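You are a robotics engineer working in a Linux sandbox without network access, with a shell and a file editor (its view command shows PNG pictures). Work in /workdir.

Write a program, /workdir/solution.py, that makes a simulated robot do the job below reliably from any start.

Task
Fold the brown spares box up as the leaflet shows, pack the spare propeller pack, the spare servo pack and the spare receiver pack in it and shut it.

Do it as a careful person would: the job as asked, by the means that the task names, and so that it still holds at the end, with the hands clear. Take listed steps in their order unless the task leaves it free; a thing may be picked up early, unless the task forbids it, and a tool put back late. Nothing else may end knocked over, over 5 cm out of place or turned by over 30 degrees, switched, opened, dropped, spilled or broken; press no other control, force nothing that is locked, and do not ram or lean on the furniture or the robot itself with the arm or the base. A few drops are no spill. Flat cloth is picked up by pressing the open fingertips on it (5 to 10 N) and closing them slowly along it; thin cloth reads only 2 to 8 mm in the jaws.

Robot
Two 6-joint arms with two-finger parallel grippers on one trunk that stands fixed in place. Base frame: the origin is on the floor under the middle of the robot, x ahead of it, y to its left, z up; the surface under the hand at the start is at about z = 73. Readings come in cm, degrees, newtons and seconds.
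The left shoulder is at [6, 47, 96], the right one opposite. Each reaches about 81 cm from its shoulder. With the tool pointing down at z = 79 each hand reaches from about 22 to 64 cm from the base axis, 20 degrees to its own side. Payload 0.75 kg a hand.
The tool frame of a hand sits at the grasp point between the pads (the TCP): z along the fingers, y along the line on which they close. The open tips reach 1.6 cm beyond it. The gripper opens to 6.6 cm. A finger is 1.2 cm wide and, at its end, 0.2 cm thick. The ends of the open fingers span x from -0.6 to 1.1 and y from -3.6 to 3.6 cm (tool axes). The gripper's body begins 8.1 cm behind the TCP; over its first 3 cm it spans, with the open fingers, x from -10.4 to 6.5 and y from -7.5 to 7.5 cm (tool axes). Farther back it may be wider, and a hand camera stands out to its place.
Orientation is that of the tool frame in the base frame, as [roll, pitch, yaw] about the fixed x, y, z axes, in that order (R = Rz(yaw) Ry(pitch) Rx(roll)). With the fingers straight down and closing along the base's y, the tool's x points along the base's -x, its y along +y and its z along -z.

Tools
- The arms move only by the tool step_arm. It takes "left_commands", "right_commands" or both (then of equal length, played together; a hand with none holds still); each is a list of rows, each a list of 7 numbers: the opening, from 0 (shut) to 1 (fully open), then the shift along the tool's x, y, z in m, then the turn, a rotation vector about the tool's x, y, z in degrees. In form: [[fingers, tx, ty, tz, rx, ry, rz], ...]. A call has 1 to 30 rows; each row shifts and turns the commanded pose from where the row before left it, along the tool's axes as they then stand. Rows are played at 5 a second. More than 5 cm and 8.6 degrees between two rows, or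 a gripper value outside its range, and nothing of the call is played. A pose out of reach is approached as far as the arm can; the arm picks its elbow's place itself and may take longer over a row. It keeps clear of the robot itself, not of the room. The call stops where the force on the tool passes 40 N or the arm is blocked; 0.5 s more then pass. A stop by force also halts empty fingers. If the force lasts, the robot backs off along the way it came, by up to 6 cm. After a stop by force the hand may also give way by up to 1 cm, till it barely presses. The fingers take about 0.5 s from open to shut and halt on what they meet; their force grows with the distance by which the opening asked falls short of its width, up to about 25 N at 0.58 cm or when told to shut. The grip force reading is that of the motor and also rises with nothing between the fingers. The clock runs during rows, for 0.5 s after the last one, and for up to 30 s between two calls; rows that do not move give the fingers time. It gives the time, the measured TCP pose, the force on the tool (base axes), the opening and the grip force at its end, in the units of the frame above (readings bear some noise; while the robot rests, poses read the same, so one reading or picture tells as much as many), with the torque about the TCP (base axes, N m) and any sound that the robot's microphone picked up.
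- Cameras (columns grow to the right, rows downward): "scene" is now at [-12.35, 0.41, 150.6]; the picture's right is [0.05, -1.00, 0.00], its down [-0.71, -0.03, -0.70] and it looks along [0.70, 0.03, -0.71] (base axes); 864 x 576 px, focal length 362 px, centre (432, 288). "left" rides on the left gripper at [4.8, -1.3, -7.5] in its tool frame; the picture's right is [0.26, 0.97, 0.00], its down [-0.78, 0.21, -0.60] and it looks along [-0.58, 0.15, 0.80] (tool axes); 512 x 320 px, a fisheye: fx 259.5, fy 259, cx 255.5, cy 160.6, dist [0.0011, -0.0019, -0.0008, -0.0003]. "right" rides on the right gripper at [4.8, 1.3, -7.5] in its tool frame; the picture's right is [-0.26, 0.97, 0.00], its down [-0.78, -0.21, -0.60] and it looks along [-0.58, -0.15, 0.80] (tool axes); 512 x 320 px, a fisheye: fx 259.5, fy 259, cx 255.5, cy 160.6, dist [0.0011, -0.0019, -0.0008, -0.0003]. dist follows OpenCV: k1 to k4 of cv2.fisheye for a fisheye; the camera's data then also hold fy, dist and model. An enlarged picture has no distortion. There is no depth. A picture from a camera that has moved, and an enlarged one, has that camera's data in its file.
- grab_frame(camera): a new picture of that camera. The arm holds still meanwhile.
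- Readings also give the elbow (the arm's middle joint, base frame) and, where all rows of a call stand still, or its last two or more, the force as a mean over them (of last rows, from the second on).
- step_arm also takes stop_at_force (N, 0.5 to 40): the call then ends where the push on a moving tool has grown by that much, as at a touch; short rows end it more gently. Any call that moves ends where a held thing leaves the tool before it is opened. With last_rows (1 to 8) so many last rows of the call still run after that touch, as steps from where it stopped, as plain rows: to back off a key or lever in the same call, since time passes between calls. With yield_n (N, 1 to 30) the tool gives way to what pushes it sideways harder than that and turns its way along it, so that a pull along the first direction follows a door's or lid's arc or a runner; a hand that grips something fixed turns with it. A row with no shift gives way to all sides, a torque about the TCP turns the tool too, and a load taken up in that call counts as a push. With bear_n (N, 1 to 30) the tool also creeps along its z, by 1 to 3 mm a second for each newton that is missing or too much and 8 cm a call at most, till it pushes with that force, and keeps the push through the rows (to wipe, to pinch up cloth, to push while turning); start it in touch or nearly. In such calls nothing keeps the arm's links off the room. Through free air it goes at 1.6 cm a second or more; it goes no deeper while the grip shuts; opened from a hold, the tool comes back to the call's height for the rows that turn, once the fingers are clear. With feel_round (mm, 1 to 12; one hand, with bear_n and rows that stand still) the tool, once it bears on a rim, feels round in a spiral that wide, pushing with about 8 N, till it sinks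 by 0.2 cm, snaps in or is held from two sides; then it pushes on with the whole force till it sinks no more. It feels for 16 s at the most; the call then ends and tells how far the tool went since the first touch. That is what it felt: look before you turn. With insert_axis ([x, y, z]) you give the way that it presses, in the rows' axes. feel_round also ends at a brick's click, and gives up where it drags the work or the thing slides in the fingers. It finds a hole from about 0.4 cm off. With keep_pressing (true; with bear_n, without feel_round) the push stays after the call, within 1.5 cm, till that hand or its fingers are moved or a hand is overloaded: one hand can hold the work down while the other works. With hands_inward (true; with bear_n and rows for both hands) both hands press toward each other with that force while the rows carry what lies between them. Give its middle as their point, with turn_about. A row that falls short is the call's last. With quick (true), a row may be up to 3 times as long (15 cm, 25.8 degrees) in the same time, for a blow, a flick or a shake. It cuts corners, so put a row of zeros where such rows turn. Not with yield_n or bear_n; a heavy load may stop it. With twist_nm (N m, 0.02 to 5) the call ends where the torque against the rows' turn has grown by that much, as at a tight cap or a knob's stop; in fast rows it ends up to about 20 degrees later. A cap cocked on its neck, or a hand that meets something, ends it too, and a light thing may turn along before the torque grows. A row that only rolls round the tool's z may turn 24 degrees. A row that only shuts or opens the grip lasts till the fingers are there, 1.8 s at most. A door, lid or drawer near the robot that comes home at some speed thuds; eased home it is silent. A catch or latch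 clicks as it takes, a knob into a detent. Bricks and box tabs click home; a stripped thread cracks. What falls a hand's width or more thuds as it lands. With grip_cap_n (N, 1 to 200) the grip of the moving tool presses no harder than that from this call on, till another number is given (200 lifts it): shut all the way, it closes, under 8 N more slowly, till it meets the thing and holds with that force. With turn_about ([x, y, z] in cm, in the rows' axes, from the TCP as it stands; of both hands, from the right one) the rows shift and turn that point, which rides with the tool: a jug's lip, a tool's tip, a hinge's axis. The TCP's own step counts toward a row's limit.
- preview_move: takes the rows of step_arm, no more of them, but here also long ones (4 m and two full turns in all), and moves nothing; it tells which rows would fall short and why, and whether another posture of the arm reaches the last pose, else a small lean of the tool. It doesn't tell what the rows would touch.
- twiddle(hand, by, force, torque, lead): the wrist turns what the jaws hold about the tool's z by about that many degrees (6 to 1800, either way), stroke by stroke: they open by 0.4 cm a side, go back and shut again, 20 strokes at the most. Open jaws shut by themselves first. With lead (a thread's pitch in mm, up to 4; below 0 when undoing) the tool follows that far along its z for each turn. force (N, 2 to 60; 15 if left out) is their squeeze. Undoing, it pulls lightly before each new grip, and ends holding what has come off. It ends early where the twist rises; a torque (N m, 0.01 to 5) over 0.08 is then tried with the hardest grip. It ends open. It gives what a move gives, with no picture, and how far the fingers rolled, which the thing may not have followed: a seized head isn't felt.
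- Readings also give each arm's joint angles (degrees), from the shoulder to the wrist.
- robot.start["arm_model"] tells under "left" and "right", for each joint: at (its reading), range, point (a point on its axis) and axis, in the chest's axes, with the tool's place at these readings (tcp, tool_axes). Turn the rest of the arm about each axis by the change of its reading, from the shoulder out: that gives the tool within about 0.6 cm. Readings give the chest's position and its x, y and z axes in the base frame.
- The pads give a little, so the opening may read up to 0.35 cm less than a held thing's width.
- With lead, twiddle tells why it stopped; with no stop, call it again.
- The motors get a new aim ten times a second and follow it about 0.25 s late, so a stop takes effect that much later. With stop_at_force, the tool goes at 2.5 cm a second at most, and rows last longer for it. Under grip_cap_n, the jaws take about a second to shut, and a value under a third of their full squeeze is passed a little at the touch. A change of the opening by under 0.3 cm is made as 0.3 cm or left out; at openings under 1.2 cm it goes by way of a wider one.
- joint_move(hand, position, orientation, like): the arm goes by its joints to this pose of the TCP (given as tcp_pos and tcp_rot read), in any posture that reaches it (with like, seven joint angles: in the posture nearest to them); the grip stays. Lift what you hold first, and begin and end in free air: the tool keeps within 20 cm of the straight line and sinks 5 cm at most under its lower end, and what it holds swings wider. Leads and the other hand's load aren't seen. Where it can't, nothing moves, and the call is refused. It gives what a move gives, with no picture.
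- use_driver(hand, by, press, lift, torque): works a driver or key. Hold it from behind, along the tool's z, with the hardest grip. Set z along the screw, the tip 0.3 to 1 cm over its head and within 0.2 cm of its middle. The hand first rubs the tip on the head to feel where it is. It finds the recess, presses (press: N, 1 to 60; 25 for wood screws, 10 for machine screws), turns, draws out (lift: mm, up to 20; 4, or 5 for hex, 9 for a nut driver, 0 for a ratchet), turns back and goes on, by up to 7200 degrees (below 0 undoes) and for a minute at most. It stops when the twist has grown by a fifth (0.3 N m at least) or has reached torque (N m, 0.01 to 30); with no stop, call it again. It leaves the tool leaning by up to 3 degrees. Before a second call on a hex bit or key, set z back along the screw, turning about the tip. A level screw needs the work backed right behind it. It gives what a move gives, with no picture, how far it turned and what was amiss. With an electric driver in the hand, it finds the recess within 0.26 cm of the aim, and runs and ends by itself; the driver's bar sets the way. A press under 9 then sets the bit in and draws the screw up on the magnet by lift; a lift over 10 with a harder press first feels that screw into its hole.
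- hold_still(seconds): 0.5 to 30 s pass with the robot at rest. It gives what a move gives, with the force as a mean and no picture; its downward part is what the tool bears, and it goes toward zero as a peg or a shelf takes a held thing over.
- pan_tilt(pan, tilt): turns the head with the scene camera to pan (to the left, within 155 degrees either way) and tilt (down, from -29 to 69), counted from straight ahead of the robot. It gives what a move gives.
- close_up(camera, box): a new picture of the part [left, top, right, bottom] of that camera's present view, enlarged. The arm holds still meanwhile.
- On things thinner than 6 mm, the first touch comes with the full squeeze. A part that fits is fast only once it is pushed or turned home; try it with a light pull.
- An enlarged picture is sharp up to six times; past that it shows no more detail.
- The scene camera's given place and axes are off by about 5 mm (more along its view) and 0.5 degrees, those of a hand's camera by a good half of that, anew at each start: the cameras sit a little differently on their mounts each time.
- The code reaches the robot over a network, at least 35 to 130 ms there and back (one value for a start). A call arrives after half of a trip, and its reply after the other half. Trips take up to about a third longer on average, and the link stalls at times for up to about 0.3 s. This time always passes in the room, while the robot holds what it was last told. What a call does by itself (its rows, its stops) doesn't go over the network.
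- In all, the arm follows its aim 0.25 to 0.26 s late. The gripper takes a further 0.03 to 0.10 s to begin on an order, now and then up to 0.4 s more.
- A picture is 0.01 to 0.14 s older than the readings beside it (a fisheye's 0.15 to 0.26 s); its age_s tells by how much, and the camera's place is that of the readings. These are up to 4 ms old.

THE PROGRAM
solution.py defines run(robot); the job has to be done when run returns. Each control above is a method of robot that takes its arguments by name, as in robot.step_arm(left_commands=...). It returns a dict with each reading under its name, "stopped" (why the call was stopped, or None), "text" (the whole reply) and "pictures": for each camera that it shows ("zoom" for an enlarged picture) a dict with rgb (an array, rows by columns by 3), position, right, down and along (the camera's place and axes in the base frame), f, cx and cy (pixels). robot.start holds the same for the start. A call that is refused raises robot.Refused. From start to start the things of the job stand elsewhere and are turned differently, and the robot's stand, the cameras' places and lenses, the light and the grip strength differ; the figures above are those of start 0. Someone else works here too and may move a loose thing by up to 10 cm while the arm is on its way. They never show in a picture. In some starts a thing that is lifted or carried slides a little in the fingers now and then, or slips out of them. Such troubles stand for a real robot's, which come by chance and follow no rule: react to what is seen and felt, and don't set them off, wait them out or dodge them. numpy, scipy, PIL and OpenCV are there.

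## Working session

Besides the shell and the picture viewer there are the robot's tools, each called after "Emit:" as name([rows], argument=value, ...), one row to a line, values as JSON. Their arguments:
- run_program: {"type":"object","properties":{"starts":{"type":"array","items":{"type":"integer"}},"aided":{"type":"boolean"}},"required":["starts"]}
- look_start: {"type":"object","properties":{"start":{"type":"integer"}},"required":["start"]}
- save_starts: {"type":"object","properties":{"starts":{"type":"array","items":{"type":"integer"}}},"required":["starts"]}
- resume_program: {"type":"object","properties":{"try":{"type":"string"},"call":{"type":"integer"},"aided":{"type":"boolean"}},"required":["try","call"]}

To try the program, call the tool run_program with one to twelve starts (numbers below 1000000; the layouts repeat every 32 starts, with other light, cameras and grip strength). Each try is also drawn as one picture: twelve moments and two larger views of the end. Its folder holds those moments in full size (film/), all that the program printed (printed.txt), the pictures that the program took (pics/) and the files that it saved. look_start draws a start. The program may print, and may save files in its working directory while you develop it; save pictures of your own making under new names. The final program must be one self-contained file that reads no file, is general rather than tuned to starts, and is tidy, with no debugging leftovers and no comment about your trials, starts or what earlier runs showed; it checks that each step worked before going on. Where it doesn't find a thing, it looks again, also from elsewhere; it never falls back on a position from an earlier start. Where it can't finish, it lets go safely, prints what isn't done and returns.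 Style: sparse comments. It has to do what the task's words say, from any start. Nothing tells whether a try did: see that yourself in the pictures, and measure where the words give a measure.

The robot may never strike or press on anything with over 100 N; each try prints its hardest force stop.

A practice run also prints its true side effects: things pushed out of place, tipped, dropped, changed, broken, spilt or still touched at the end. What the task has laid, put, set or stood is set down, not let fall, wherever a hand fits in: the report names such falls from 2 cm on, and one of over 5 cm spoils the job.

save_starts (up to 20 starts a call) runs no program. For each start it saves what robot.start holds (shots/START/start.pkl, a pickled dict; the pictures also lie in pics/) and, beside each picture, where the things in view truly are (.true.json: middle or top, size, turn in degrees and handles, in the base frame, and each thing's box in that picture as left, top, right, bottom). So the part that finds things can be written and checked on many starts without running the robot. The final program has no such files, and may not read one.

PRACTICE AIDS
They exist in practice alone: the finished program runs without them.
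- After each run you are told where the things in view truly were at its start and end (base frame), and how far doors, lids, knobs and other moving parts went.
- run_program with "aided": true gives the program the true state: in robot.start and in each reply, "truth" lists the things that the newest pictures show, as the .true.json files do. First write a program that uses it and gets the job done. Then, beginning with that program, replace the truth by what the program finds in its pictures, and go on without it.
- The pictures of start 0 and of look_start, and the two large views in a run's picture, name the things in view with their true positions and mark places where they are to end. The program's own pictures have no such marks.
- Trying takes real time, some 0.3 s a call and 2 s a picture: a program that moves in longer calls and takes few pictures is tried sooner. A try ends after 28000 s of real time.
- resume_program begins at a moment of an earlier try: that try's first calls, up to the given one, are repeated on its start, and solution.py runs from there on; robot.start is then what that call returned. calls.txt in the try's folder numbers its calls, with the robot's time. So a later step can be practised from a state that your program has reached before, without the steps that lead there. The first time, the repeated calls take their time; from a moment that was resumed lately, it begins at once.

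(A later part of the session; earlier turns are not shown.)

```bash
cd /workdir; for f in tray.py back.py pack.py; do echo "#### $f"; cat dev/$f; done
```

```text
#### tray.py


def tan(d):
    return np.tan(np.radians(d))


def sincos(d):
    return np.sin(np.radians(d)), np.cos(np.radians(d))


def frame():
    P, Rb = true_box()
    return P, Rb[:, 0], Rb[:, 1]


def drag(rig, goal, yaw):
    A, B = rig.A, rig.B
    P, Rb = true_box()
    G = rz(np.radians(yaw))
    spots = {A: (0, -4), B: (0, 20)}
    for h, s in ((B, -1), (A, 1)):
        rig.jump(h, P(*spots[h], 10), tool(G[:, 1] * s * tan(20) - UP, G[:, 0]))
    rig.move(*[[dict(tip=P(*spots[h], 1.5), grip=0), dict(tip=P(*spots[h], .3), speed=3), dict(force=-7 * UP), dict(rows=2)] for h in (A, B)])
    n = int(np.linalg.norm(P(0, 0)[:2] - goal) + abs(wrap(np.radians(yaw) - np.arctan2(Rb[1, 0], Rb[0, 0]))) * 20) + 2
    to = {h: np.array([*goal, 73.3]) + G @ [*spots[h], 0] for h in (A, B)}
    rig.move(*[[dict(tip=to[h], force=-7 * UP + 6 * unit(to[h] - h.tip), rows=1 + n), dict(rows=2)] for h in (A, B)])
    rig.move(*[[dict(force=0 * UP), dict(tip=h.tip + 10 * UP)] for h in (A, B)])
    snap(rig, 'dragged')


PIN = 19


def side(rig, s):
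    A, B = rig.A, rig.B
    P, ex, ey = frame()
    out = ex * s
    RB = tool(-ey * .9 - UP, ex)
    RA = tool(-out * tan(12) + ey * tan(12 if s > 0 else 20) - UP, ex - s * ey * tan(13))
    y, L, H = -4.5, 4.75, 17

    def at(x, z, **more):
        return dict(tip=P(s * x, y, z), finger=s, **more)

    def where():
        p = A.finger(s) - P(0, 0)
        return p @ out, p[2]

    def state(label):
        hsnap(rig, A, f'{label} F={A.felt.round().tolist()} x={where()[0]:.2f} z={where()[1] - za:.2f}')
    rig.jump(A, P(14.8 * s, y, 10), RA, s)
    rig.jump(B, P(s, -.5, 8), RB)
    rig.move([dict(grip=1), at(14.8, 1.5), at(14.8, .2, speed=3), dict(force=-6 * UP), dict(rows=2)],
             [dict(tip=P(s, -.5, 1.5), grip=0), dict(tip=P(s, -.5, .5), speed=3), dict(force=-6 * UP), dict(rows=2)])
    za = where()[1]
    rig.move([at(13.2, za, force=-7 * UP, speed=3), dict(force=-H * out - 6 * UP, rows=5), dict(rows=2)], [dict(tip=B.at, force=-PIN * UP, rows=3), dict(force=-PIN * UP + 0.65 * H * out, rows=5)])
    print('pin', B.felt)
    x0 = where()[0]

    def arc(a):
        sn, cs = sincos(min(a, 30))
        return at(x0 - L * (1 - cs), za + L * sincos(a)[0], force=-H * out + UP * min(a / 12, 1) * ((7 - H * sn) / cs + 4), speed=3)
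    aim = 25
    rig.move([arc(a) for a in (0, 6, 12, 18, aim)] + [dict(rows=1)])
    for _ in range(5):
        angle = np.degrees(np.arcsin(np.clip((where()[1] - za) / L, -1, 1)))
        if angle > 28:
            break
        aim += max(3, 0.7 * (31 - angle))
        rig.move([arc(aim), dict(rows=1)])
    rig.move([dict(force=0 * UP), at(14.6, 2.4, speed=5), at(14.4, za, speed=4), dict(force=-5 * UP)],
             [dict(force=-PIN * UP, rows=6), dict(force=0 * UP), dict(tip=P(s, -.5, 1.5)), dict(tip=P(0, 3, 1.5)), dict(tip=P(0, 3, .5), speed=4), dict(force=-PIN * UP)])

    def arc2(a):
        sn, cs = sincos(a)
        r = np.interp(a, [75, 135], [3.3, 3.3])
        z = np.interp(a, [15, 45, 75], [0, 2.0, 3.2]) if a < 78 else r * sn
        x = L * cs - (L * sn - z) * tan(12) if a < 78 else r * cs
        push = -out * np.interp(a, [15, 45, 75, 135], [13, 10, 8, 7]) + UP * np.interp(a, [15, 25, 45, 75, 135], [0, 6, 2, -1, -9])
        return at(x0 + .5 - L + x, za + z, grip=np.interp(a, [60, 90], [1, .6]), force=push, speed=3)
    rig.move([at(13.0, za, speed=3), dict(force=-12 * out - 4 * UP)], [dict(force=-PIN * UP + 4 * out)])
    for angles in ((15, 22, 30), (45, 60), (75, 90, 105), (120, 133)):
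        rig.move([arc2(a) for a in angles] + [dict(rows=1)])
    rig.move([dict(rows=4)])
    z1 = where()[1]
    for k in range(1, 12):
        rig.move([dict(force=A.force - 1.3 * UP, tip=A.tip - .05 * UP - .04 * out), dict(rows=1)])
        if z1 - where()[1] > .45:
            break
    rig.move([dict(arc2(120), force=-3 * out), dict(arc2(100), force=0 * UP), at(10.5, 4.0, speed=4, grip=.8), at(11, 11)], [dict(force=-PIN * UP)])
    rig.move([], [dict(force=0 * UP), dict(tip=B.tip + 9 * UP + 3 * ey)])
    snap(rig, 'free')


def pin(rig, h, tip, R, force):
    rig.jump(h, tip + 10 * UP, R)
    rig.go(h, [dict(tip=tip + 1.2 * UP, grip=0), dict(tip=tip, speed=3), dict(force=-5 * UP), dict(rows=1)])
    rig.go(h, [dict(tip=h.at, force=-force * UP)])


def twist_flap(rig, h, hinge, axis, flap, along, reach, angles, label='', spring=70):
    """Grips a flap that runs from hinge along flap, and turns it about axis."""
    normal = np.cross(axis, flap)

    def pose(a, back=0, flip=1, **more):
        S = spin(axis, a)
        return dict(tip=hinge + S @ (flap * reach - along * back), R=S @ tool(along, normal * flip), **more)
    flip = min((1, -1), key=lambda f: abs(h.joints(pose(angles[-1] / 2, 0, f)['tip'], pose(angles[-1] / 2, 0, f)['R'])[5]))
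    rig.jump(h, **pose(0, 7, flip))
    rig.go(h, [dict(grip=.7), pose(0, 0, flip, speed=6), dict(grip=0, rows=3), dict(rows=2)])
    done = 0
    for goal in angles:
        rig.go(h, [pose(a, 0, flip) for a in np.linspace(done, goal, 2 + int((goal - done) / 13))[1:]] + [dict(rows=1)])
        done = goal
        hsnap(rig, h, f'{label} {goal} F {h.felt.round()}')
    rig.robot.hold_still(seconds=3)
    rig.go(h, [pose(a, 0, flip) for a in np.linspace(done, done - spring, 6)[1:]] + [dict(grip=.3), dict(rows=2), pose(done - spring, 7, flip)])
    hsnap(rig, h, f'{label} free')


def front_ears(rig):
    A, B = rig.A, rig.B
    P, ex, ey = frame()
    pin(rig, B, P(0, 11.5, .5), tool(-ey * .9 - UP, ex), 15)
    for s in (1, -1):
        sn, cs = sincos(91)
        up = UP * sn + ex * s * cs
        twist_flap(rig, A, P(8.65 * s, -8.81, .15) + up * 2.8, -s * up, spin(-s * up, -8) @ -ey, -up, 4.5, (60, 110, 150, 168), 'ear')
    rig.move([], [dict(force=0 * UP), dict(tip=B.tip + 9 * UP + 3 * ey)])
    snap(rig, 'ears')


def front_lift(rig):
    A, B = rig.A, rig.B
    P, ex, ey = frame()
    pin(rig, B, P(0, 3, .5), tool(-ey * .9 - UP, ex), PIN)
    RA = tool(ey * tan(12) - UP, -ey)
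    L, H = 9.5, 13

    def at(y, z, **more):
        return dict(tip=P(0, -y, z), finger=1, **more)

    def where():
        p = A.finger(1) - P(0, 0)
        return -p @ ey, p[2]

    def state(label):
        hsnap(rig, A, f'{label} F={A.felt.round().tolist()} y={where()[0]:.2f} z={where()[1] - za:.2f}')
    rig.jump(A, P(0, -20.2, 8), RA, 1)
    rig.move([dict(grip=1), at(20.2, 1.5), at(20.2, .2, speed=3), dict(force=-6 * UP), dict(rows=2)])
    za = where()[1]
    rig.move([at(18.7, za, force=-5 * UP + 4 * ey, speed=3), dict(force=H * ey - 5 * UP, rows=4), dict(rows=2)], [dict(rows=3), dict(force=-PIN * UP - 0.3 * H * ey, rows=4)])
    y0 = where()[0]
    state(f'push za={za:.2f}')

    def arc(a):
        sn, cs = sincos(a)
        return at(y0 - L * (1 - cs), za + L * sn, force=H * (ey * cs - UP * sn) + min(a / 15, 1) * 5.5 * (UP * cs + ey * sn), speed=4)
    for angles in ((0, 5, 10, 15, 20),):
        rig.move([arc(a) for a in angles] + [dict(rows=1)])
        state(f'a{angles[-1]}')
    rig.move([dict(force=0 * UP), at(20.5, 5.5), at(20.5, 3)], [dict(force=-PIN * UP)])
    state('free')
    rig.move([dict(tip=A.tip + 6 * UP)], [dict(force=0 * UP), dict(tip=B.tip + 9 * UP + 3 * ey)])
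    snap(rig, 'lifted')


def front_raise(rig):
    A, B = rig.A, rig.B
    P, ex, ey = frame()
    pin(rig, B, P(0, 5, .5), tool(-ey * .9 - UP, ex), 11)

    def at(y, z, lean, gap, fy=0, fz=0, speed=4):
        return dict(tip=P(0, y, z), R=tool(ey * tan(lean) - UP, -ey), finger=1, grip=gap / 6.6, force=fy * ey + fz * UP, speed=speed)

    def held(a, phi, push):
        (sa, ca), (sp, cp) = sincos(a), sincos(phi)
        return at(-9.15 - 4.7 * ca - 2.8 * cp, .15 + 4.7 * sa + 2.8 * sp, 90 - phi, 0, push * sa, push * ca, 6)

    def state(label):
        p = A.finger(1) - P(0, 0)
        hsnap(rig, A, f'{label} y={p @ ey:.2f} z={p[2]:.2f} gap={A.gap:.1f} F={A.felt.round().tolist()}')
    rig.jump(A, P(0, -20.5, 8), at(0, 0, 35, 6.6)['R'], 1)
    rig.move([dict(grip=1), at(-20.3, 1.5, 35, 6.6, speed=8), at(-20.3, .2, 35, 6.6, 0, -3, 3), dict(rows=1)])
    z = A.finger(1)[2] - 73 + .15
    rig.move([at(y, z, 35, 6.6, 0, 0, 3) for y in (-20.3, -17.8)])
    rig.move([at(-17.2, 1, 35, 5, 4, 3), at(-16.4, 1.9, 35, 3.5, 4, 3), at(-15.9, 2.4, 35, 2, 4, 3), dict(rows=1)])
    rig.move([at(-15.9, 2.6, 35, 0, 3, 3), dict(rows=3)])
    for rows in (((15, 55, 5), (30, 60, 6), (45, 70, 6)), ((60, 78, 6), (72, 88, 5), (82, 100, 4))):
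        rig.move([held(*r) for r in rows] + [dict(rows=2)])
        state(rows[-1])
    rig.move([dict(rows=8), at(-10.5, 7, 5, 2, 2), at(-13, 6.5, 20, 4), at(-17, 6, 30, 6, speed=6), at(-20, 10, 35, 6, speed=10)])
    state('free')


def front_roll(rig):
    A, B = rig.A, rig.B
    P, ex, ey = frame()

    def at(y, z, lean, gap, fy=0, fz=0, speed=4):
        return dict(tip=P(0, y - .6, z), R=tool(ey * tan(lean) - UP, -ey), finger=-1, grip=gap / 6.6, force=fy * ey + fz * UP, speed=speed)
    rig.move([at(-19, 13, 40, 4, speed=10), at(-19, 6.5, 42, 4, speed=10), at(-15.5, 6.3, 42, 4, speed=8)])
    rig.move([at(*row) for row in ((-12.5, 7.6, 42, 4, 3, 1), (-10, 8.1, 42, 4, 3, 0), (-8.2, 7.6, 38, 4.2, 3, -2))])
    rig.move([at(*row) for row in ((-7.1, 6.5, 28, 4.2, 3, -4), (-6.4, 5.1, 17, 4.3, 2, -6), (-5.8, 3.6, 6, 4.1, 2, -7), (-5.4, 2.4, 0, 3.7, 0, -6), (-5.6, 1.5, 0, 3.3, 0, -5),
                                   (-6.2, 1.3, 0, 2.6, 0, -3), (-6.9, 1.4, 0, 1.9, 0, 0), (-7.6, 1.6, 0, 1.2, 0, 1), (-7.8, 1.7, 0, 0, 0, 1))] + [dict(rows=2)])
    for _ in range(4):
        rig.move([dict(rows=4)])
        if A.gap < 1:
            break
    hsnap(rig, A, f'pinched {A.gap} {A.felt.round()}')
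    rig.clicks = 0
    for f in (16, 20, 23, 26, 26, 28):
        rig.move([dict(force=-f * UP), dict(rows=3)])
        hsnap(rig, A, f'down {A.gap} {A.felt.round()} z={A.at[2] - 73:.2f}')
        if rig.clicks:
            break
    rig.move([dict(grip=.4, force=0 * UP), dict(rows=2), dict(tip=A.tip + 6 * UP)], [dict(rows=4), dict(force=0 * UP), dict(tip=B.tip + 9 * UP + 3 * ey)])
    snap(rig, 'rolled')
#### back.py


def tray_grip(P, ex, ey, pitch=0, x=0, **more):
    S = spin(ex, pitch)
    edge = P(0, -9.3 if pitch > 0 else 9.3)
    return dict(tip=edge + S @ (P(x, -8.8, 2) - edge), R=S @ tool(-UP - ex * x * .05, -ey), **more)


def hold_tray(rig, x=0, again=False):
    A = rig.A
    P, ex, ey = frame()
    g = tray_grip(P, ex, ey, 0, x)
    if again:
        rig.move([dict(grip=.4, force=0 * UP), dict(tip=A.tip + 4 * UP), dict(g, tip=g['tip'] + 4 * UP)])
    else:
        rig.jump(A, g['tip'] + 7 * UP, g['R'])
    rig.move([dict(grip=.5), g, dict(grip=0, rows=2), dict(force=-3 * UP, rows=2)])
    print('tray gap', A.gap)


def carry(rig, goal, yaw=180):
    A = rig.A
    for _ in range(3):
        P, ex, ey = frame()
        G = rz(np.radians(yaw)) @ np.c_[ex, ey, UP].T
        if np.linalg.norm(P(0, 0)[:2] - goal) < .6 and G[0, 0] > .999:
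            break
        tip = np.array([*goal, 73]) + G @ (A.tip - P(0, 0))
        rig.move([dict(tip=A.tip + .7 * UP, force=0 * UP), dict(tip=tip + .7 * UP, R=G @ A.R, speed=5), dict(tip=tip), dict(force=-3 * UP), dict(rows=1)])
        if DRY:
            TRUE['brown spares box'] = dict(centre=[*goal, 73], yaw=yaw)
        snap(rig, 'carried')


def back_ears(rig, which=(1, -1)):
    B = rig.B
    for s in which:
        P, ex, ey = frame()
        hold_tray(rig, -5.5 if s > 0 else 3, True)
        twist_flap(rig, B, P(8.65 * s, 8.82, 2.9), s * UP, spin(s * UP, -10) @ ey, -UP, 4.2, (110, 170), 'ear')
    hold_tray(rig, 0, True)
    snap(rig, 'back ears')


def lid_axes(ex, ey, b):
    return spin(ex, b) @ ey, spin(ex, b) @ UP


def back_wall(rig):
    A, B = rig.A, rig.B
    P, ex, ey = frame()
    R = tool(-ey * tan(35) - UP, -ey)

    def under(y, z, gap=6.6, **more):
        return dict(tip=P(0, y, z), R=R, finger=-1, grip=gap / 6.6, **more)

    def held(b, back=0, gap=0, **more):
        d, n = lid_axes(ex, ey, b)
        d2, n2 = lid_axes(ex, ey, min(b, 55 + b / 3))
        return dict(tip=P(0, 9.17, .15) + d * (23.3 + back), R=tool(-d2, n2), grip=gap / 6.6, **more)
    rig.jump(B, P(0, 36.3, 8), R, -1)
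    rig.move([], [under(36.3, .9, speed=6), dict(rows=1)])
    flat, S = dict(tip=A.tip, R=A.R), spin(ex, 16)
    rig.move([dict(force=0 * UP), dict(tip=P(0, -9.3) + S @ (A.tip - P(0, -9.3)), R=S @ A.R), dict(rows=1)])
    hsnap(rig, B, 'pitched')
    rig.move([], [under(32.8, .9, speed=5)])

    def lifted(b, gap):
        sn, cs = sincos(b)
        return under(9.17 + 23.3 * cs, 23.3 * sn, gap, speed=8)
    rig.move([dict(rows=2), dict(flat, rows=6), dict(force=-5 * UP)], [lifted(b, 6.6) for b in (10, 20)])
    hsnap(rig, B, 'b20')
    rig.move([], [lifted(b, g) for b, g in ((30, 5), (40, 3), (50, 1.5))] + [held(55), dict(rows=3)])
    hsnap(rig, B, f'gap {B.gap}')
    for part in ((65, 75, 85, 93, 102),):
        rig.move([], [held(b, force=2 * lid_axes(ex, ey, b)[0]) for b in part] + [dict(rows=1)])
        snap(rig, f'{part[-1]} {B.felt.round()}', P(0, 14, 14))
    rig.move([], [dict(rows=15)] + [held(b, force=0 * UP) for b in (90, 78, 65, 52, 44)] + [held(42, 0, 4), held(42, 6, 4)])
    snap(rig, 'back wall', P(0, 14, 14))


def wings(rig, which=(1, -1), top=156):
    B = rig.B
    for s in which:
        P, ex, ey = frame()
        rest = 34

        def pose(b, a, back=0, **more):
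            d, n = lid_axes(ex, ey, b + (b - rest) / 4)
            hinge = P(8.21 * s, 9.17, .15) + 4.71 * lid_axes(ex, ey, b)[0] + np.interp(b, [48, 63], [12, 13.8]) * d
            tilt = np.interp(a, [50, 150], [8, 42]) if b > 55 else -4
            S = spin(-s * d, a)
            d2, n2 = lid_axes(ex, ey, 70)
            along = -d2 - s * ex * tan(tilt)
            return dict(tip=hinge + S @ (s * ex * 2.8) + back * d2, R=S @ tool(along, -s * n2), **more)
        rig.jump(B, **pose(rest, 0, 9))
        rig.move([dict(force=-7 * UP)], [dict(grip=1), pose(rest, 0, speed=6), pose(48, 0, speed=6), pose(56, 0, speed=6), pose(63, 0, speed=6, grip=.4), dict(grip=0, rows=2), dict(rows=2)])
        hsnap(rig, B, f'gap {B.gap}')
        done = 0
        for goal in (50, 100, top):
            rig.move([], [pose(63, a) for a in np.linspace(done, goal, 5)[1:]] + [dict(rows=1)])
            done = goal
            hsnap(rig, B, f'wing {goal} gap {B.gap} F {B.felt.round()} {rig.last[B.name + "_moment"]}')
        snap(rig, 'held', P(0, 14, 14))
        rig.robot.hold_still(seconds=3)
        rig.move([], [pose(63, a) for a in np.linspace(done, done - 55, 5)[1:]] + [dict(grip=.4), dict(rows=2), pose(63, done - 55, 7)])
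        snap(rig, 'wing free', P(0, 14, 14))


def flap(rig, b=35, top=102):
    B = rig.B
    P, ex, ey = frame()
    hinge = P(0, 9.17, .15) + lid_axes(ex, ey, b)[0] * 22

    def pose(a, back=0, gap=0, **more):
        d, n = lid_axes(ex, ey, b + a)
        return dict(tip=hinge + d * (1.1 + back), R=tool(-d, n), grip=gap / 6.6, **more)
    rig.jump(B, pose(0, 7)['tip'], pose(0)['R'])
    rig.move([dict(force=-7 * UP)], [pose(0, 7, 6.6), pose(0, 0, 6.6, speed=6), pose(0, rows=4), dict(rows=2)])
    hsnap(rig, B, f'gap {B.gap}')
    pull = 2 * lid_axes(ex, ey, b)[0]
    for part in ((15, 30, 45, 60), (75, 90, top)):
        rig.move([], [pose(a, force=pull) for a in part] + [dict(rows=1)])
        snap(rig, f'flap {part[-1]} gap {B.gap} F {B.felt.round()}', P(0, 14, 14))
    rig.move([], [dict(rows=5)] + [pose(a, force=0 * UP) for a in (85, 70, 55)] + [pose(50, 0, 4), pose(50, 7, 4)])
    snap(rig, 'flap', P(0, 14, 14))
#### pack.py


def true_pack(name):
    t = TRUE[f'spare {name} pack']
    return np.array([*t['centre'][:2], 73.0]), rz(np.radians(t['yaw']))[:, 0]


def upright(h, tip, across, reach=55):
    out = unit((tip - h.chain.s) * [1, 1, 0])
    for lean in range(0, 60, 2):
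        R = spin(np.cross(out, UP), lean) @ tool(-UP, across)
        if np.linalg.norm(tip - R[:, 2] * (HAND + TIP[2]) - h.chain.s) < reach:
            break
    return dict(tip=tip, R=R)


def pack(rig):
    A, B = rig.A, rig.B
    rig.move([dict(grip=.4, force=0 * UP), dict(rows=4), dict(tip=A.tip + 9 * UP)])
    for name, h, (x, y), lengthwise in (('servo', A, (3.1, -2), 1), ('receiver', A, (-3.1, -2), 1), ('propeller', B, (0, 4.5), 0)):
        if h is B:
            rig.jump(A, np.array([36, 30, 95]), tool(-UP, [0, 1, 0]))
        P, ex, ey = frame()
        c, u = true_pack(name)
        spot, v = P(x, y), (ex, ey)[lengthwise]
        Rs = [tool(-UP, np.cross(UP, u) * f) for f in (1, -1)]
        R = min(Rs, key=lambda R: abs(h.joints(c + 10 * UP, R)[5]))
        R2 = min((tool(-UP, np.cross(UP, v) * f) for f in (1, -1)), key=lambda R: abs(h.joints(spot + 10 * UP, R)[5]))
        rig.jump(h, c + 22 * UP, R)
        rig.go(h, [dict(grip=1), dict(tip=c + 4 * UP), dict(tip=c + .7 * UP, speed=5), dict(grip=0, rows=3), dict(rows=2)])
        print(name, h.gap)
        rig.go(h, [dict(tip=c + (20 if h is B else 10) * UP)])
        rig.jump(h, **upright(h, spot + (20 if h is B else 10) * UP, R2[:, 1]))
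        rig.go(h, [dict(tip=spot + 6 * UP, R=R2), dict(tip=spot + 3 * UP), dict(tip=spot + 1 * UP, speed=4), dict(grip=.85, rows=2), dict(rows=3), dict(tip=spot + 5 * UP), upright(h, spot + (22 if h is B else 12) * UP, R2[:, 1])])
        snap(rig, name)


def shut(rig):
    A, B = rig.A, rig.B
    P, ex, ey = frame()

    def back(y, z, lean, fy=0, fz=0, speed=6):
        return dict(tip=P(0, y, z), R=tool(-ey * tan(lean) - UP, -ey), grip=0, force=fy * ey + fz * UP, speed=speed)

    def on_lid(phi, lean, s=5):
        sn, cs = sincos(phi)
        return back(9.17 - s * cs + .3 * sn, 4.86 + s * sn + .3 * cs, lean, -5 * sn, -6 * cs, 4)

    def front(y, z, fy=0, fz=0, speed=3, pitch=48, gap=2.9, finger=1):
        return dict(tip=P(0, y - .5, z), R=tool(ey * tan(pitch) - UP, -ey), grip=gap / 6.6, finger=finger, force=fy * ey + fz * UP, speed=speed)

    def opening():
        return np.degrees(np.arcsin((TRUE['brown spares box lid']['centre'][2] - 77.86) / 8.65)) if not DRY else 20

    def state(label, half=11):
        snap(rig, '', P(0, 0, 7), half)
        Q = frame()[0]
        a, b = A.finger(1) - Q(0, 0), B.at - Q(0, 0)
        print(f'   {label} phi {opening():.0f} A {a @ ey + .5:.1f},{a[2]:.1f} {A.felt.round()} B {b @ ey:.1f},{b[2]:.1f} {B.felt.round()}')
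    for h, w in ((A, front(-15, 10)), (B, back(38, 22, 78))):
        rig.jump(h, w['tip'], w['R'])
    rig.move([front(-11.5, 3.8, speed=8, gap=0), front(-9.9, 3.8, gap=0)], [back(38, 22, 78), back(37, 9, 78, speed=10), back(25, 9, 78, speed=8)])
    rig.move([dict(rows=6), front(-9.8, 3.8, 2, gap=0)], [back(18, 11, 78), back(13, 11, 76), back(9.6, 10, 72, -3), dict(rows=1)])
    rig.move([], [on_lid(phi, lean) for phi, lean in ((80, 65), (65, 52), (50, 40), (35, 25), (27, 18))] + [dict(rows=1)])
    state('27', 14)
    rig.move([front(-12, 4.5, gap=0), front(-16, 9, speed=8), front(-13, 14, speed=8)])
    state('A up')
    aim = 27
    for _ in range(3):
        if abs(opening() - 20) < 2:
            break
        aim += .8 * (20 - opening())
        rig.move([], [on_lid(aim, 18), dict(rows=1)])
        state(aim)
    P, ex, ey = frame()
    rig.move([front(-9.4, 13, speed=6), front(-9.4, 9.8, 0, -1), front(-9.2, 9.1, 1, -2), dict(rows=1)])
    state('A on')
    rig.move([], [dict(force=0 * UP), dict(tip=B.tip + 1.5 * UP), back(11, 7, 30), back(11, 4, 40), back(9.5, 3.8, 40, -2, speed=3), dict(rows=1)])
    state('B behind')
    for row in ((-8.6, 8.5, 2, -2), (-8.0, 7.7, 4, -2), (-7.9, 6.6, 4, -2), (-8.1, 5.7, 3, -3)):
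        rig.move([front(*row), dict(rows=1)], [back(9.5, 3.8, 40, min(-2, -row[2])), dict(rows=1)])
        state(row)
    rig.move([front(-8.6, 6), front(-10.5, 8), front(-10.5, 10, gap=0, pitch=20), front(-5.5, 9, gap=0, pitch=20)], [back(9.8, 3.8, 40, -1)])
    state('off')
    rig.move([front(-5.5, 5.2, 0, -3, 3, 20, 0), dict(rows=2)])
    state('down')
    rig.move([front(-5.5, 5.2, 0, -9, 3, 20, 0), dict(rows=3)])
    state('pressed')
    rig.move([dict(force=0 * UP), dict(tip=A.tip + 10 * UP - 5 * ey)], [dict(force=0 * UP), back(12, 4, 40), back(16, 12, 40)])
    state('shut', 14)
    rig.robot.hold_still(seconds=10)
    state('shut', 14)
```

```bash
cd /workdir; for f in see.py lib.py cal.py pnp.py ba.py; do echo "#### $f"; cat dev/$f; done
```

```text
#### see.py


class View:
    def __init__(self, picture):
        rgb = picture['rgb'].astype(np.float32)
        self.rgb, self.size = rgb, rgb.shape[1::-1]
        self.warm = cv2.GaussianBlur(np.minimum(rgb[..., 0] - rgb[..., 1], rgb[..., 1] - rgb[..., 2]), (0, 0), .8)
        self.light = cv2.GaussianBlur(np.log(rgb.mean(2) + 12), (0, 0), .8)
        self.p = np.array(picture['position'], float)
        self.R = Rot.from_matrix(np.c_[picture['right'], picture['down'], picture['along']]).as_matrix()
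        self.f = np.array([picture['f'], picture.get('fy', picture['f'])])
        self.c, self.dist = np.array([picture['cx'], picture['cy']]), picture.get('dist')
        self.hidden = np.zeros(rgb.shape[:2], np.uint8)

    def project(self, X, p=None, R=None):
        v = (X - (self.p if p is None else p)) @ (self.R if R is None else R)
        if self.dist is None:
            return v[..., :2] / np.maximum(v[..., 2:], 1e-3) * self.f + self.c
        r = np.linalg.norm(v[..., :2], axis=-1, keepdims=True) + 1e-9
        t = np.arctan2(r, v[..., 2:])
        t = t * (1 + sum(k * np.minimum(t, 1.5) ** (2 * i + 2) for i, k in enumerate(self.dist)))
        return v[..., :2] / r * t * self.f + self.c

    def sample(self, image, uv):
        uv = uv.astype(np.float32)
        return cv2.remap(image, uv[..., 0], uv[..., 1], cv2.INTER_LINEAR, borderMode=cv2.BORDER_REPLICATE)

    def shows(self, uv, margin=3):
        ok = ((uv > margin) & (uv < np.array(self.size) - 1 - margin)).all(-1)
        k = np.clip(uv, 0, np.array(self.size) - 1).astype(int)
        return ok & (self.hidden[k[..., 1], k[..., 0]] == 0)

    def hide(self, parts, margin):
        for X in parts:
            hull = cv2.convexHull(np.clip(self.project(X), -3000, 3000).astype(np.int32))
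            cv2.fillConvexPoly(self.hidden, hull, 1)
            cv2.polylines(self.hidden, [hull], True, 1, max(1, int(2 * margin)))


NAMES = list(PANELS)
OUTLINES = [np.array(PANELS[n][3], float) for n in NAMES]


def _rim(step=.55):
    rows = []
    for k, poly in enumerate(OUTLINES):
        for a, b in zip(poly, np.roll(poly, -1, 0)):
            length = np.linalg.norm(b - a)
            t = (b - a) / length
            n = max(1, round(length / step))
            if length > .5:
                rows += [(k, *(a + (b - a) * (i + .5) / n), z, *t, 0, t[1], -t[0], 0, 0, 0, 1 if z else -1) for i in range(n) for z in (0, CARD)]
    rows = np.array(rows)
    return rows[:, 0].astype(int), rows[:, 1:].reshape(-1, 4, 3)


RIM_PANEL, RIM = _rim()


def slabs(pose, angles):
    G, c = rz(np.radians(pose[2])), np.array([pose[0], pose[1], TABLE])
    R, t = zip(*folded(angles).values())
    return G @ np.array(R), c + np.array(t) @ G.T


def inside(poly, xy):
    a, b = poly[:, None], np.roll(poly, -1, 0)[:, None]
    x, y = xy[:, 0], xy[:, 1]
    crosses = ((a[..., 1] > y) != (b[..., 1] > y)) & (x < a[..., 0] + (y - a[..., 1]) * (b[..., 0] - a[..., 0]) / (b[..., 1] - a[..., 1] + 1e-12))
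    return crosses.sum(0) % 2 == 1


def cast(box, eye, X):
    """The first panel that each ray from eye through X meets (-1 for none), and how far beyond X."""
    far = np.linalg.norm(X - eye, axis=1)
    first, depth = np.full(len(X), -1), np.full(len(X), np.inf)
    for k, (R, t) in enumerate(zip(*box)):
        o, d = (eye - t) @ R, (X - eye) @ R / far[:, None]
        for z in (0, CARD / 2, CARD):
            s = (z - o[2]) / (d[:, 2] + 1e-12)
            xy = o[:2] + d[:, :2] * s[:, None]
            near = np.flatnonzero((s > 0) & (s < depth) & (xy > OUTLINES[k].min(0)).all(1) & (xy < OUTLINES[k].max(0)).all(1))
            near = near[inside(OUTLINES[k], xy[near])]
            first[near], depth[near] = k, s[near]
    return first, depth - far


def rim_points(box, index):
    k = RIM_PANEL[index]
    return np.einsum('nij,nj->ni', box[0][k], RIM[index, 0]) + box[1][k]


def contour(box, view):
    """The rim points that show as edges: their index, place and outward direction in the picture, and the panel behind."""
    V = np.einsum('nij,nkj->nki', box[0][RIM_PANEL], RIM)
    X = V[:, 0] + box[1][RIM_PANEL]
    ray = X - view.p
    i = np.flatnonzero(((V[:, 2] * ray).sum(1) < 0) != ((V[:, 3] * ray).sum(1) < 0))
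    i = i[view.shows(view.project(X[i]))]
    out = np.cross(V[i, 1], ray[i])
    out *= np.sign((out * (V[i, 2] + V[i, 3])).sum(1))[:, None] / np.linalg.norm(out, axis=1)[:, None]
    first, depth = cast(box, view.p, np.vstack([X[i] + out * d for d in (.03, .2, .45)]))
    first, depth = first.reshape(3, -1), depth.reshape(3, -1)
    keep = (depth[0] > .25) & (depth[1] > .25) & ((first[1] < 0) == (first[2] < 0))
    i, out, behind = i[keep], out[keep], first[1, keep]
    uv = view.project(X[i])
    t = view.project(X[i] + .1 * V[i, 1]) - uv
    n = t[:, ::-1] * [1, -1] / np.linalg.norm(t, axis=1)[:, None]
    step = ((view.project(X[i] + .1 * out) - uv) * n).sum(1)
    return i, uv, n * np.sign(step)[:, None], behind, np.abs(step) * 10


def find_edges(view, uv, n, reach, width=2):
    """How far outward along n the card ends, and whether that is clear."""
    k = np.arange(-reach - width - 1, reach + width + 2)
    line = uv[:, None] + n[:, None] * k[:, None]
    w = view.sample(view.warm, line)
    drop = sum(np.roll(w, j, 1) - np.roll(w, -j, 1) for j in range(1, width + 1))[:, width:-width] / width
    k = k[width:-width]
    best = (drop * (1 - .4 * (k / (reach + 1)) ** 2))[:, 1:-1].argmax(1) + 1
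    a, b, c = (drop[np.arange(len(uv)), best + j] for j in (-1, 0, 1))
    offset = k[best] + np.clip((a - c) / (2 * np.minimum(a - 2 * b + c, -1e-3)), -1, 1)
    return offset, (b > 11) & (b >= np.maximum(a, c) - .5) & view.shows(uv + n * offset[:, None])


def solve(residual, x, spread, rounds=4):
    """Gauss-Newton with a robust loss on residual(x), and a prior of that spread around zero."""
    for _ in range(rounds):
        r = residual(x)
        J = np.array([(residual(x + d) - r) for d in np.diag(spread * 1e-3)]).T * 1e3
        w = 1 / (1 + r * r)
        H = J.T @ (J * w[:, None]) + np.eye(len(x))
        x = x - np.linalg.solve(H, J.T @ (w * r) + x / spread) * spread
    return x, np.linalg.inv(H) * np.outer(spread, spread)
#### lib.py
import pickle, json, glob, sys
for f in ('kin', 'motion', 'body', 'blank', 'see'):
    exec(open(f'/workdir/dev/{f}.py').read())
from PIL import Image
def true_pose(truth):
    t = {x['name']: x for x in truth}
    b = t['brown spares box']
    return np.array([*b['centre'][:2], b['yaw']])
def finger_parts(gap):
    parts = []
    for s in (1, -1):
        pts = []
        for z, x0, x1, y1 in ((1.6, -.3, .8, .25), (-3, -2, 2.4, 2.1), (-4.6, -2.6, 3.1, 2.7), (-7.3, -2.6, 3.1, 2.7)):
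            pts += [(x, s * (gap / 2 + y), z) for x in (x0, x1) for y in (0, y1)]
        pts = np.array(pts)
        parts += [np.vstack([pts[k:k + 4] + (pts[k + 4:k + 8] - pts[k:k + 4]) * u for u in np.linspace(0, 1, 5)]) for k in (0, 4, 8)]
    return parts
def draw(view, uv, ok=None, im=None, col=(0, 255, 0)):
    im = view.rgb.astype(np.uint8).copy() if im is None else im
    for k, p in enumerate(uv):
        cv2.circle(im, tuple(np.round(p).astype(int).tolist()), 1, col if ok is None or ok[k] else (255, 0, 0), -1)
    return im
def sheet(ims, cols, name='/tmp/m.png', scale=1):
    ims = ims + [np.zeros_like(ims[0])] * (-len(ims) % cols)
    im = np.vstack([np.hstack(ims[k:k + cols]) for k in range(0, len(ims), cols)])
    Image.fromarray(cv2.resize(im, None, fx=scale, fy=scale, interpolation=cv2.INTER_AREA)).save(name)
#### cal.py

def run(robot):
    import pickle
    rig = Rig(robot)
    A, B = rig.A, rig.B
    robot.pan_tilt(pan=0, tilt=55)
    data = []
    for h in (A, B):
        rig.jump(h, np.array([30, 34 * h.side, 100.]), tool(-UP, [0, 1, 0]))
    scene = robot.grab_frame(camera='scene')['pictures']['scene']
    r = snap(rig, 'start', (42, 0, 73), 26)
    data.append(dict(kind='scene', pic=r['pictures']['zoom'], truth=r['truth']))
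    P, Rb = true_box()
    rng = np.random.default_rng(1)
    for h in (A, B):
        n = 0
        while n < 20:
            aim = P(rng.uniform(-9, 9), rng.uniform(-14, 6) if h is A else rng.uniform(0, 28))
            lean = rng.uniform(0, 60)
            az = np.radians(-h.side * rng.uniform(40, 130))
            along = -UP + tan(lean) * np.array([np.cos(az), np.sin(az), 0])
            R = tool(along, rng.normal(size=3))
            tip = aim - R[:, 2] * rng.uniform(11, 18) + R[:, 0] * 3
            h.q = None
            pts, q = arm_points(h, tip, R, 1)
            if q is None or np.abs(q[[3, 5]]).max() > 2.7 or not .35 < q[4] < 1.9 or q[2] > 2.7 or pts[:, 2].min() < 79 or pts[:, 0].max() > 54 or pts[pts[:, 2] < 96, 0].min() < 18:
                continue
            if np.linalg.norm(tip - R[:, 2] * 21.6 - h.chain.s) > 56:
                continue
            try:
                rig.jump(h, tip, R)
            except Exception as e:
                print('skip', e)
                continue
            rig.go(h, [dict(grip=n % 2, rows=3)])
            r = robot.grab_frame(camera=h.name)
            d = dict(kind=h.name, pic=r['pictures'][h.name], truth=r['truth'], reply={k: v for k, v in rig.last.items() if k not in ('pictures', 'truth')}, cmd=h.cmd, q=h.q)
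            if n % 3 == 1 or n % 6 == 0:
                d['zoom'] = snap(rig, '', (tip + aim) / 2, 14)['pictures']['zoom']
            data.append(d)
            n += 1
        rig.jump(h, np.array([30, 34 * h.side, 100.]), tool(-UP, [0, 1, 0]))
    pickle.dump(data, open('cal.pkl', 'wb'))
#### pnp.py
exec(open('/workdir/dev/lib.py').read())
import time
run = sys.argv[1]
data = pickle.load(open(f'runs/{run}/cal.pkl', 'rb'))
t = {x['name']: x for x in data[0]['truth']}
pose = true_pose(data[0]['truth'])
d = np.array(t['brown spares box lid flap']['centre'][:2]) - t['brown spares box inner wall']['centre'][:2]
pose[2] = np.degrees(np.arctan2(d[1], d[0])) - 90
print(pose)
box = slabs(pose, {})
out, ims = [], []
t0 = time.time()
for d in data[1:]:
    v = View(d['pic']); h = d['kind']; r = d['reply']
    p, R = np.array(r[h + '_tcp_pos']), Rot.from_euler('xyz', r[h + '_tcp_rot'], degrees=True).as_matrix()
    v.hide([p + X @ R.T for X in finger_parts(r[h + '_finger_gap'])], 8)
    p0, R0, tip = v.p, v.R, p + R @ TIP
    def cam(x):
        S = Rot.from_rotvec(np.radians(x[3:])).as_matrix()
        return tip + x[:3] + S @ (p0 - tip), S @ R0
    x = np.zeros(6)
    for reach in (25, 20, 12, 6, 3, 3):
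        v.p, v.R = cam(x)
        i, uv, n, behind, sc = contour(box, v)
        off, ok = find_edges(v, uv, n, reach)
        ok &= behind < 0
        X, goal, nn = rim_points(box, i[ok]), (uv + n * off[:, None])[ok], n[ok]
        res = lambda x: ((v.project(X, *cam(x)) - goal) * nn).sum(1) / (reach / 4)
        x, C = solve(res, x, np.array([1, 1, 1, 4, 4, 4.]))
    e = res(x) * .75
    sd = np.sqrt(np.diag(C))
    print(h[0], ok.sum(), len(ok), f'rms {np.median(abs(e)) * 1.5:.2f}', 'tip', x[:3].round(2), 'rot(tool)', (x[3:] @ R).round(1), 'sd', sd[:3].max().round(2), 'q', np.degrees(d['q']).round().astype(int))
    out.append(dict(h=h, x=x, C=C, p=p, R=R, cam=(p0, R0), reply=r, cmd=d['cmd'], X=X, i=i[ok], box=box, pose=pose, view=(v.f, v.c, v.dist), goal=goal, n=nn, good=ok.mean() > .7 and np.median(abs(e)) < .5))
    im = draw(v, uv, ok); im[v.hidden > 0, 2] = 90
    ims.append(im)
print(time.time() - t0)
pickle.dump(out, open(f'runs/{run}/pnp.pkl', 'wb'))
sheet(ims[:6] + ims[20:26], 4)
#### ba.py
exec(open('/workdir/dev/lib.py').read())
from scipy.optimize import least_squares
import scipy.sparse as sp
np.set_printoptions(suppress=True, linewidth=170)
runs = sys.argv[2:]; mode = sys.argv[1]
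def lever(ch, q):
    p, R, J = ch.fk(q, True)
    return J[2] + np.cross(J[3:].T, -12 * R[:, 2])[:, 2]
keys = {}
def key(i):
    n = NAMES[RIM_PANEL[i]]; n = n if isinstance(n, str) else n[0]
    N, X = RIM[i, 2], RIM[i, 0]
    sx = np.sign(X[0])
    k = (n, round(N[0] * sx, 2) + 0., round(N[1], 2) + 0., round(N @ X, 2))
    return keys.setdefault(k, len(keys))
D = []
for r, run in enumerate(runs):
    for d in pickle.load(open(f'runs/{run}/pnp.pkl', 'rb')):
        if not d['good']: continue
        side = 1 if d['h'] == 'left' else -1
        ch = Chain([6, 47 * side, 96])
        j = np.radians(np.delete(d['reply'][d['h'] + '_joint angles'], 2)) * [-side, 1, 1, -side, 1, -side]
        d.update(ch=ch, q=ch.ik(d['p'], d['R'], j), r=r, g=2 * r + (side < 0), key=np.array([key(i) for i in d['i']]))
        d['lev'] = lever(ch, d['q'])
        v = View.__new__(View); v.f, v.c, v.dist = d['view']; d['v'] = v
        D.append(d)
nk, nr = len(keys), len(runs)
spread = np.r_[[.15] * nk, .3, [1e-4, 2, 2, 2, 2, 1e-4], [1e-4] * 3 + [1, 1, 1e-4], np.tile([.04, .04, .04], nr),
               np.tile([4] * 6 + [.25] * 3 + [.3] * 3 + [float(mode)] * 6, 2 * nr)]
def cam(x, d):
    g = x[nk + 13 + 3 * nr + 18 * d['g']:][:18]
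    dq = np.radians(g[:6] + x[nk + 1:nk + 7] * d['lev'] / 30 + x[nk + 7:nk + 13] * np.tanh(d['lev']) + g[12:] * (d['q'] - [0, .3, 1.7, 0, 1, 0]))
    p, R = d['ch'].fk(d['q'] + dq)
    return p + R @ (d['R'].T @ (d['cam'][0] - d['p']) + g[6:9]), R @ Rot.from_rotvec(np.radians(g[9:12])).as_matrix() @ d['R'].T @ d['cam'][1]
def pts(x, d):
    pose = d['pose'] + x[nk + 13 + 3 * d['r']:][:3]
    return (RIM[d['i'], 0] + RIM[d['i'], 2] * x[d['key'], None]) @ rz(np.radians(pose[2])).T + [pose[0], pose[1], 73]
def one(x, d):
    return ((d['v'].project(pts(x, d), *cam(x, d)) - d['goal']) * d['n']).sum(1) + x[nk]
x, C = solve(lambda x: np.concatenate([one(x, d) for d in D]) / 1.5, np.zeros(len(spread)), spread, 6)
e = np.concatenate([one(x, d) for d in D])
print('px', np.median(abs(e)) * 1.5, 'bias', x[nk].round(2), 'flex', x[nk + 1:nk + 7].round(2), 'lash', x[nk + 7:nk + 13].round(2), 'box', x[nk + 13:][:3 * nr].round(2))
print(x[nk + 13 + 3 * nr:].reshape(-1, 18).round(2))
if float(mode) < .01:
    print([(k, round(x[j], 2)) for k, j in keys.items() if abs(x[j]) > .035])
E = []
for d in D:
    p0, R0 = cam(x, d); tip = d['p'] + d['R'] @ TIP; X = pts(x, d)
    def res(y):
        S = Rot.from_rotvec(np.radians(y[3:])).as_matrix()
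        return (((d['v'].project(X, tip + y[:3] + S @ (p0 - tip), S @ R0) - d['goal']) * d['n']).sum(1) + x[nk]) / .5
    y, Cy = solve(res, np.zeros(6), np.array([.3, .3, .3, 1, 1, 1.]))
    E.append([*y, np.median(abs(res(y))) * .75, np.median(abs(one(x, d))) * 1.5])
E = np.array(E)
print('per picture', (np.median(abs(E), 0) * ([1.5] * 6 + [1, 1])).round(2), 'max', abs(E).max(0).round(2))
```

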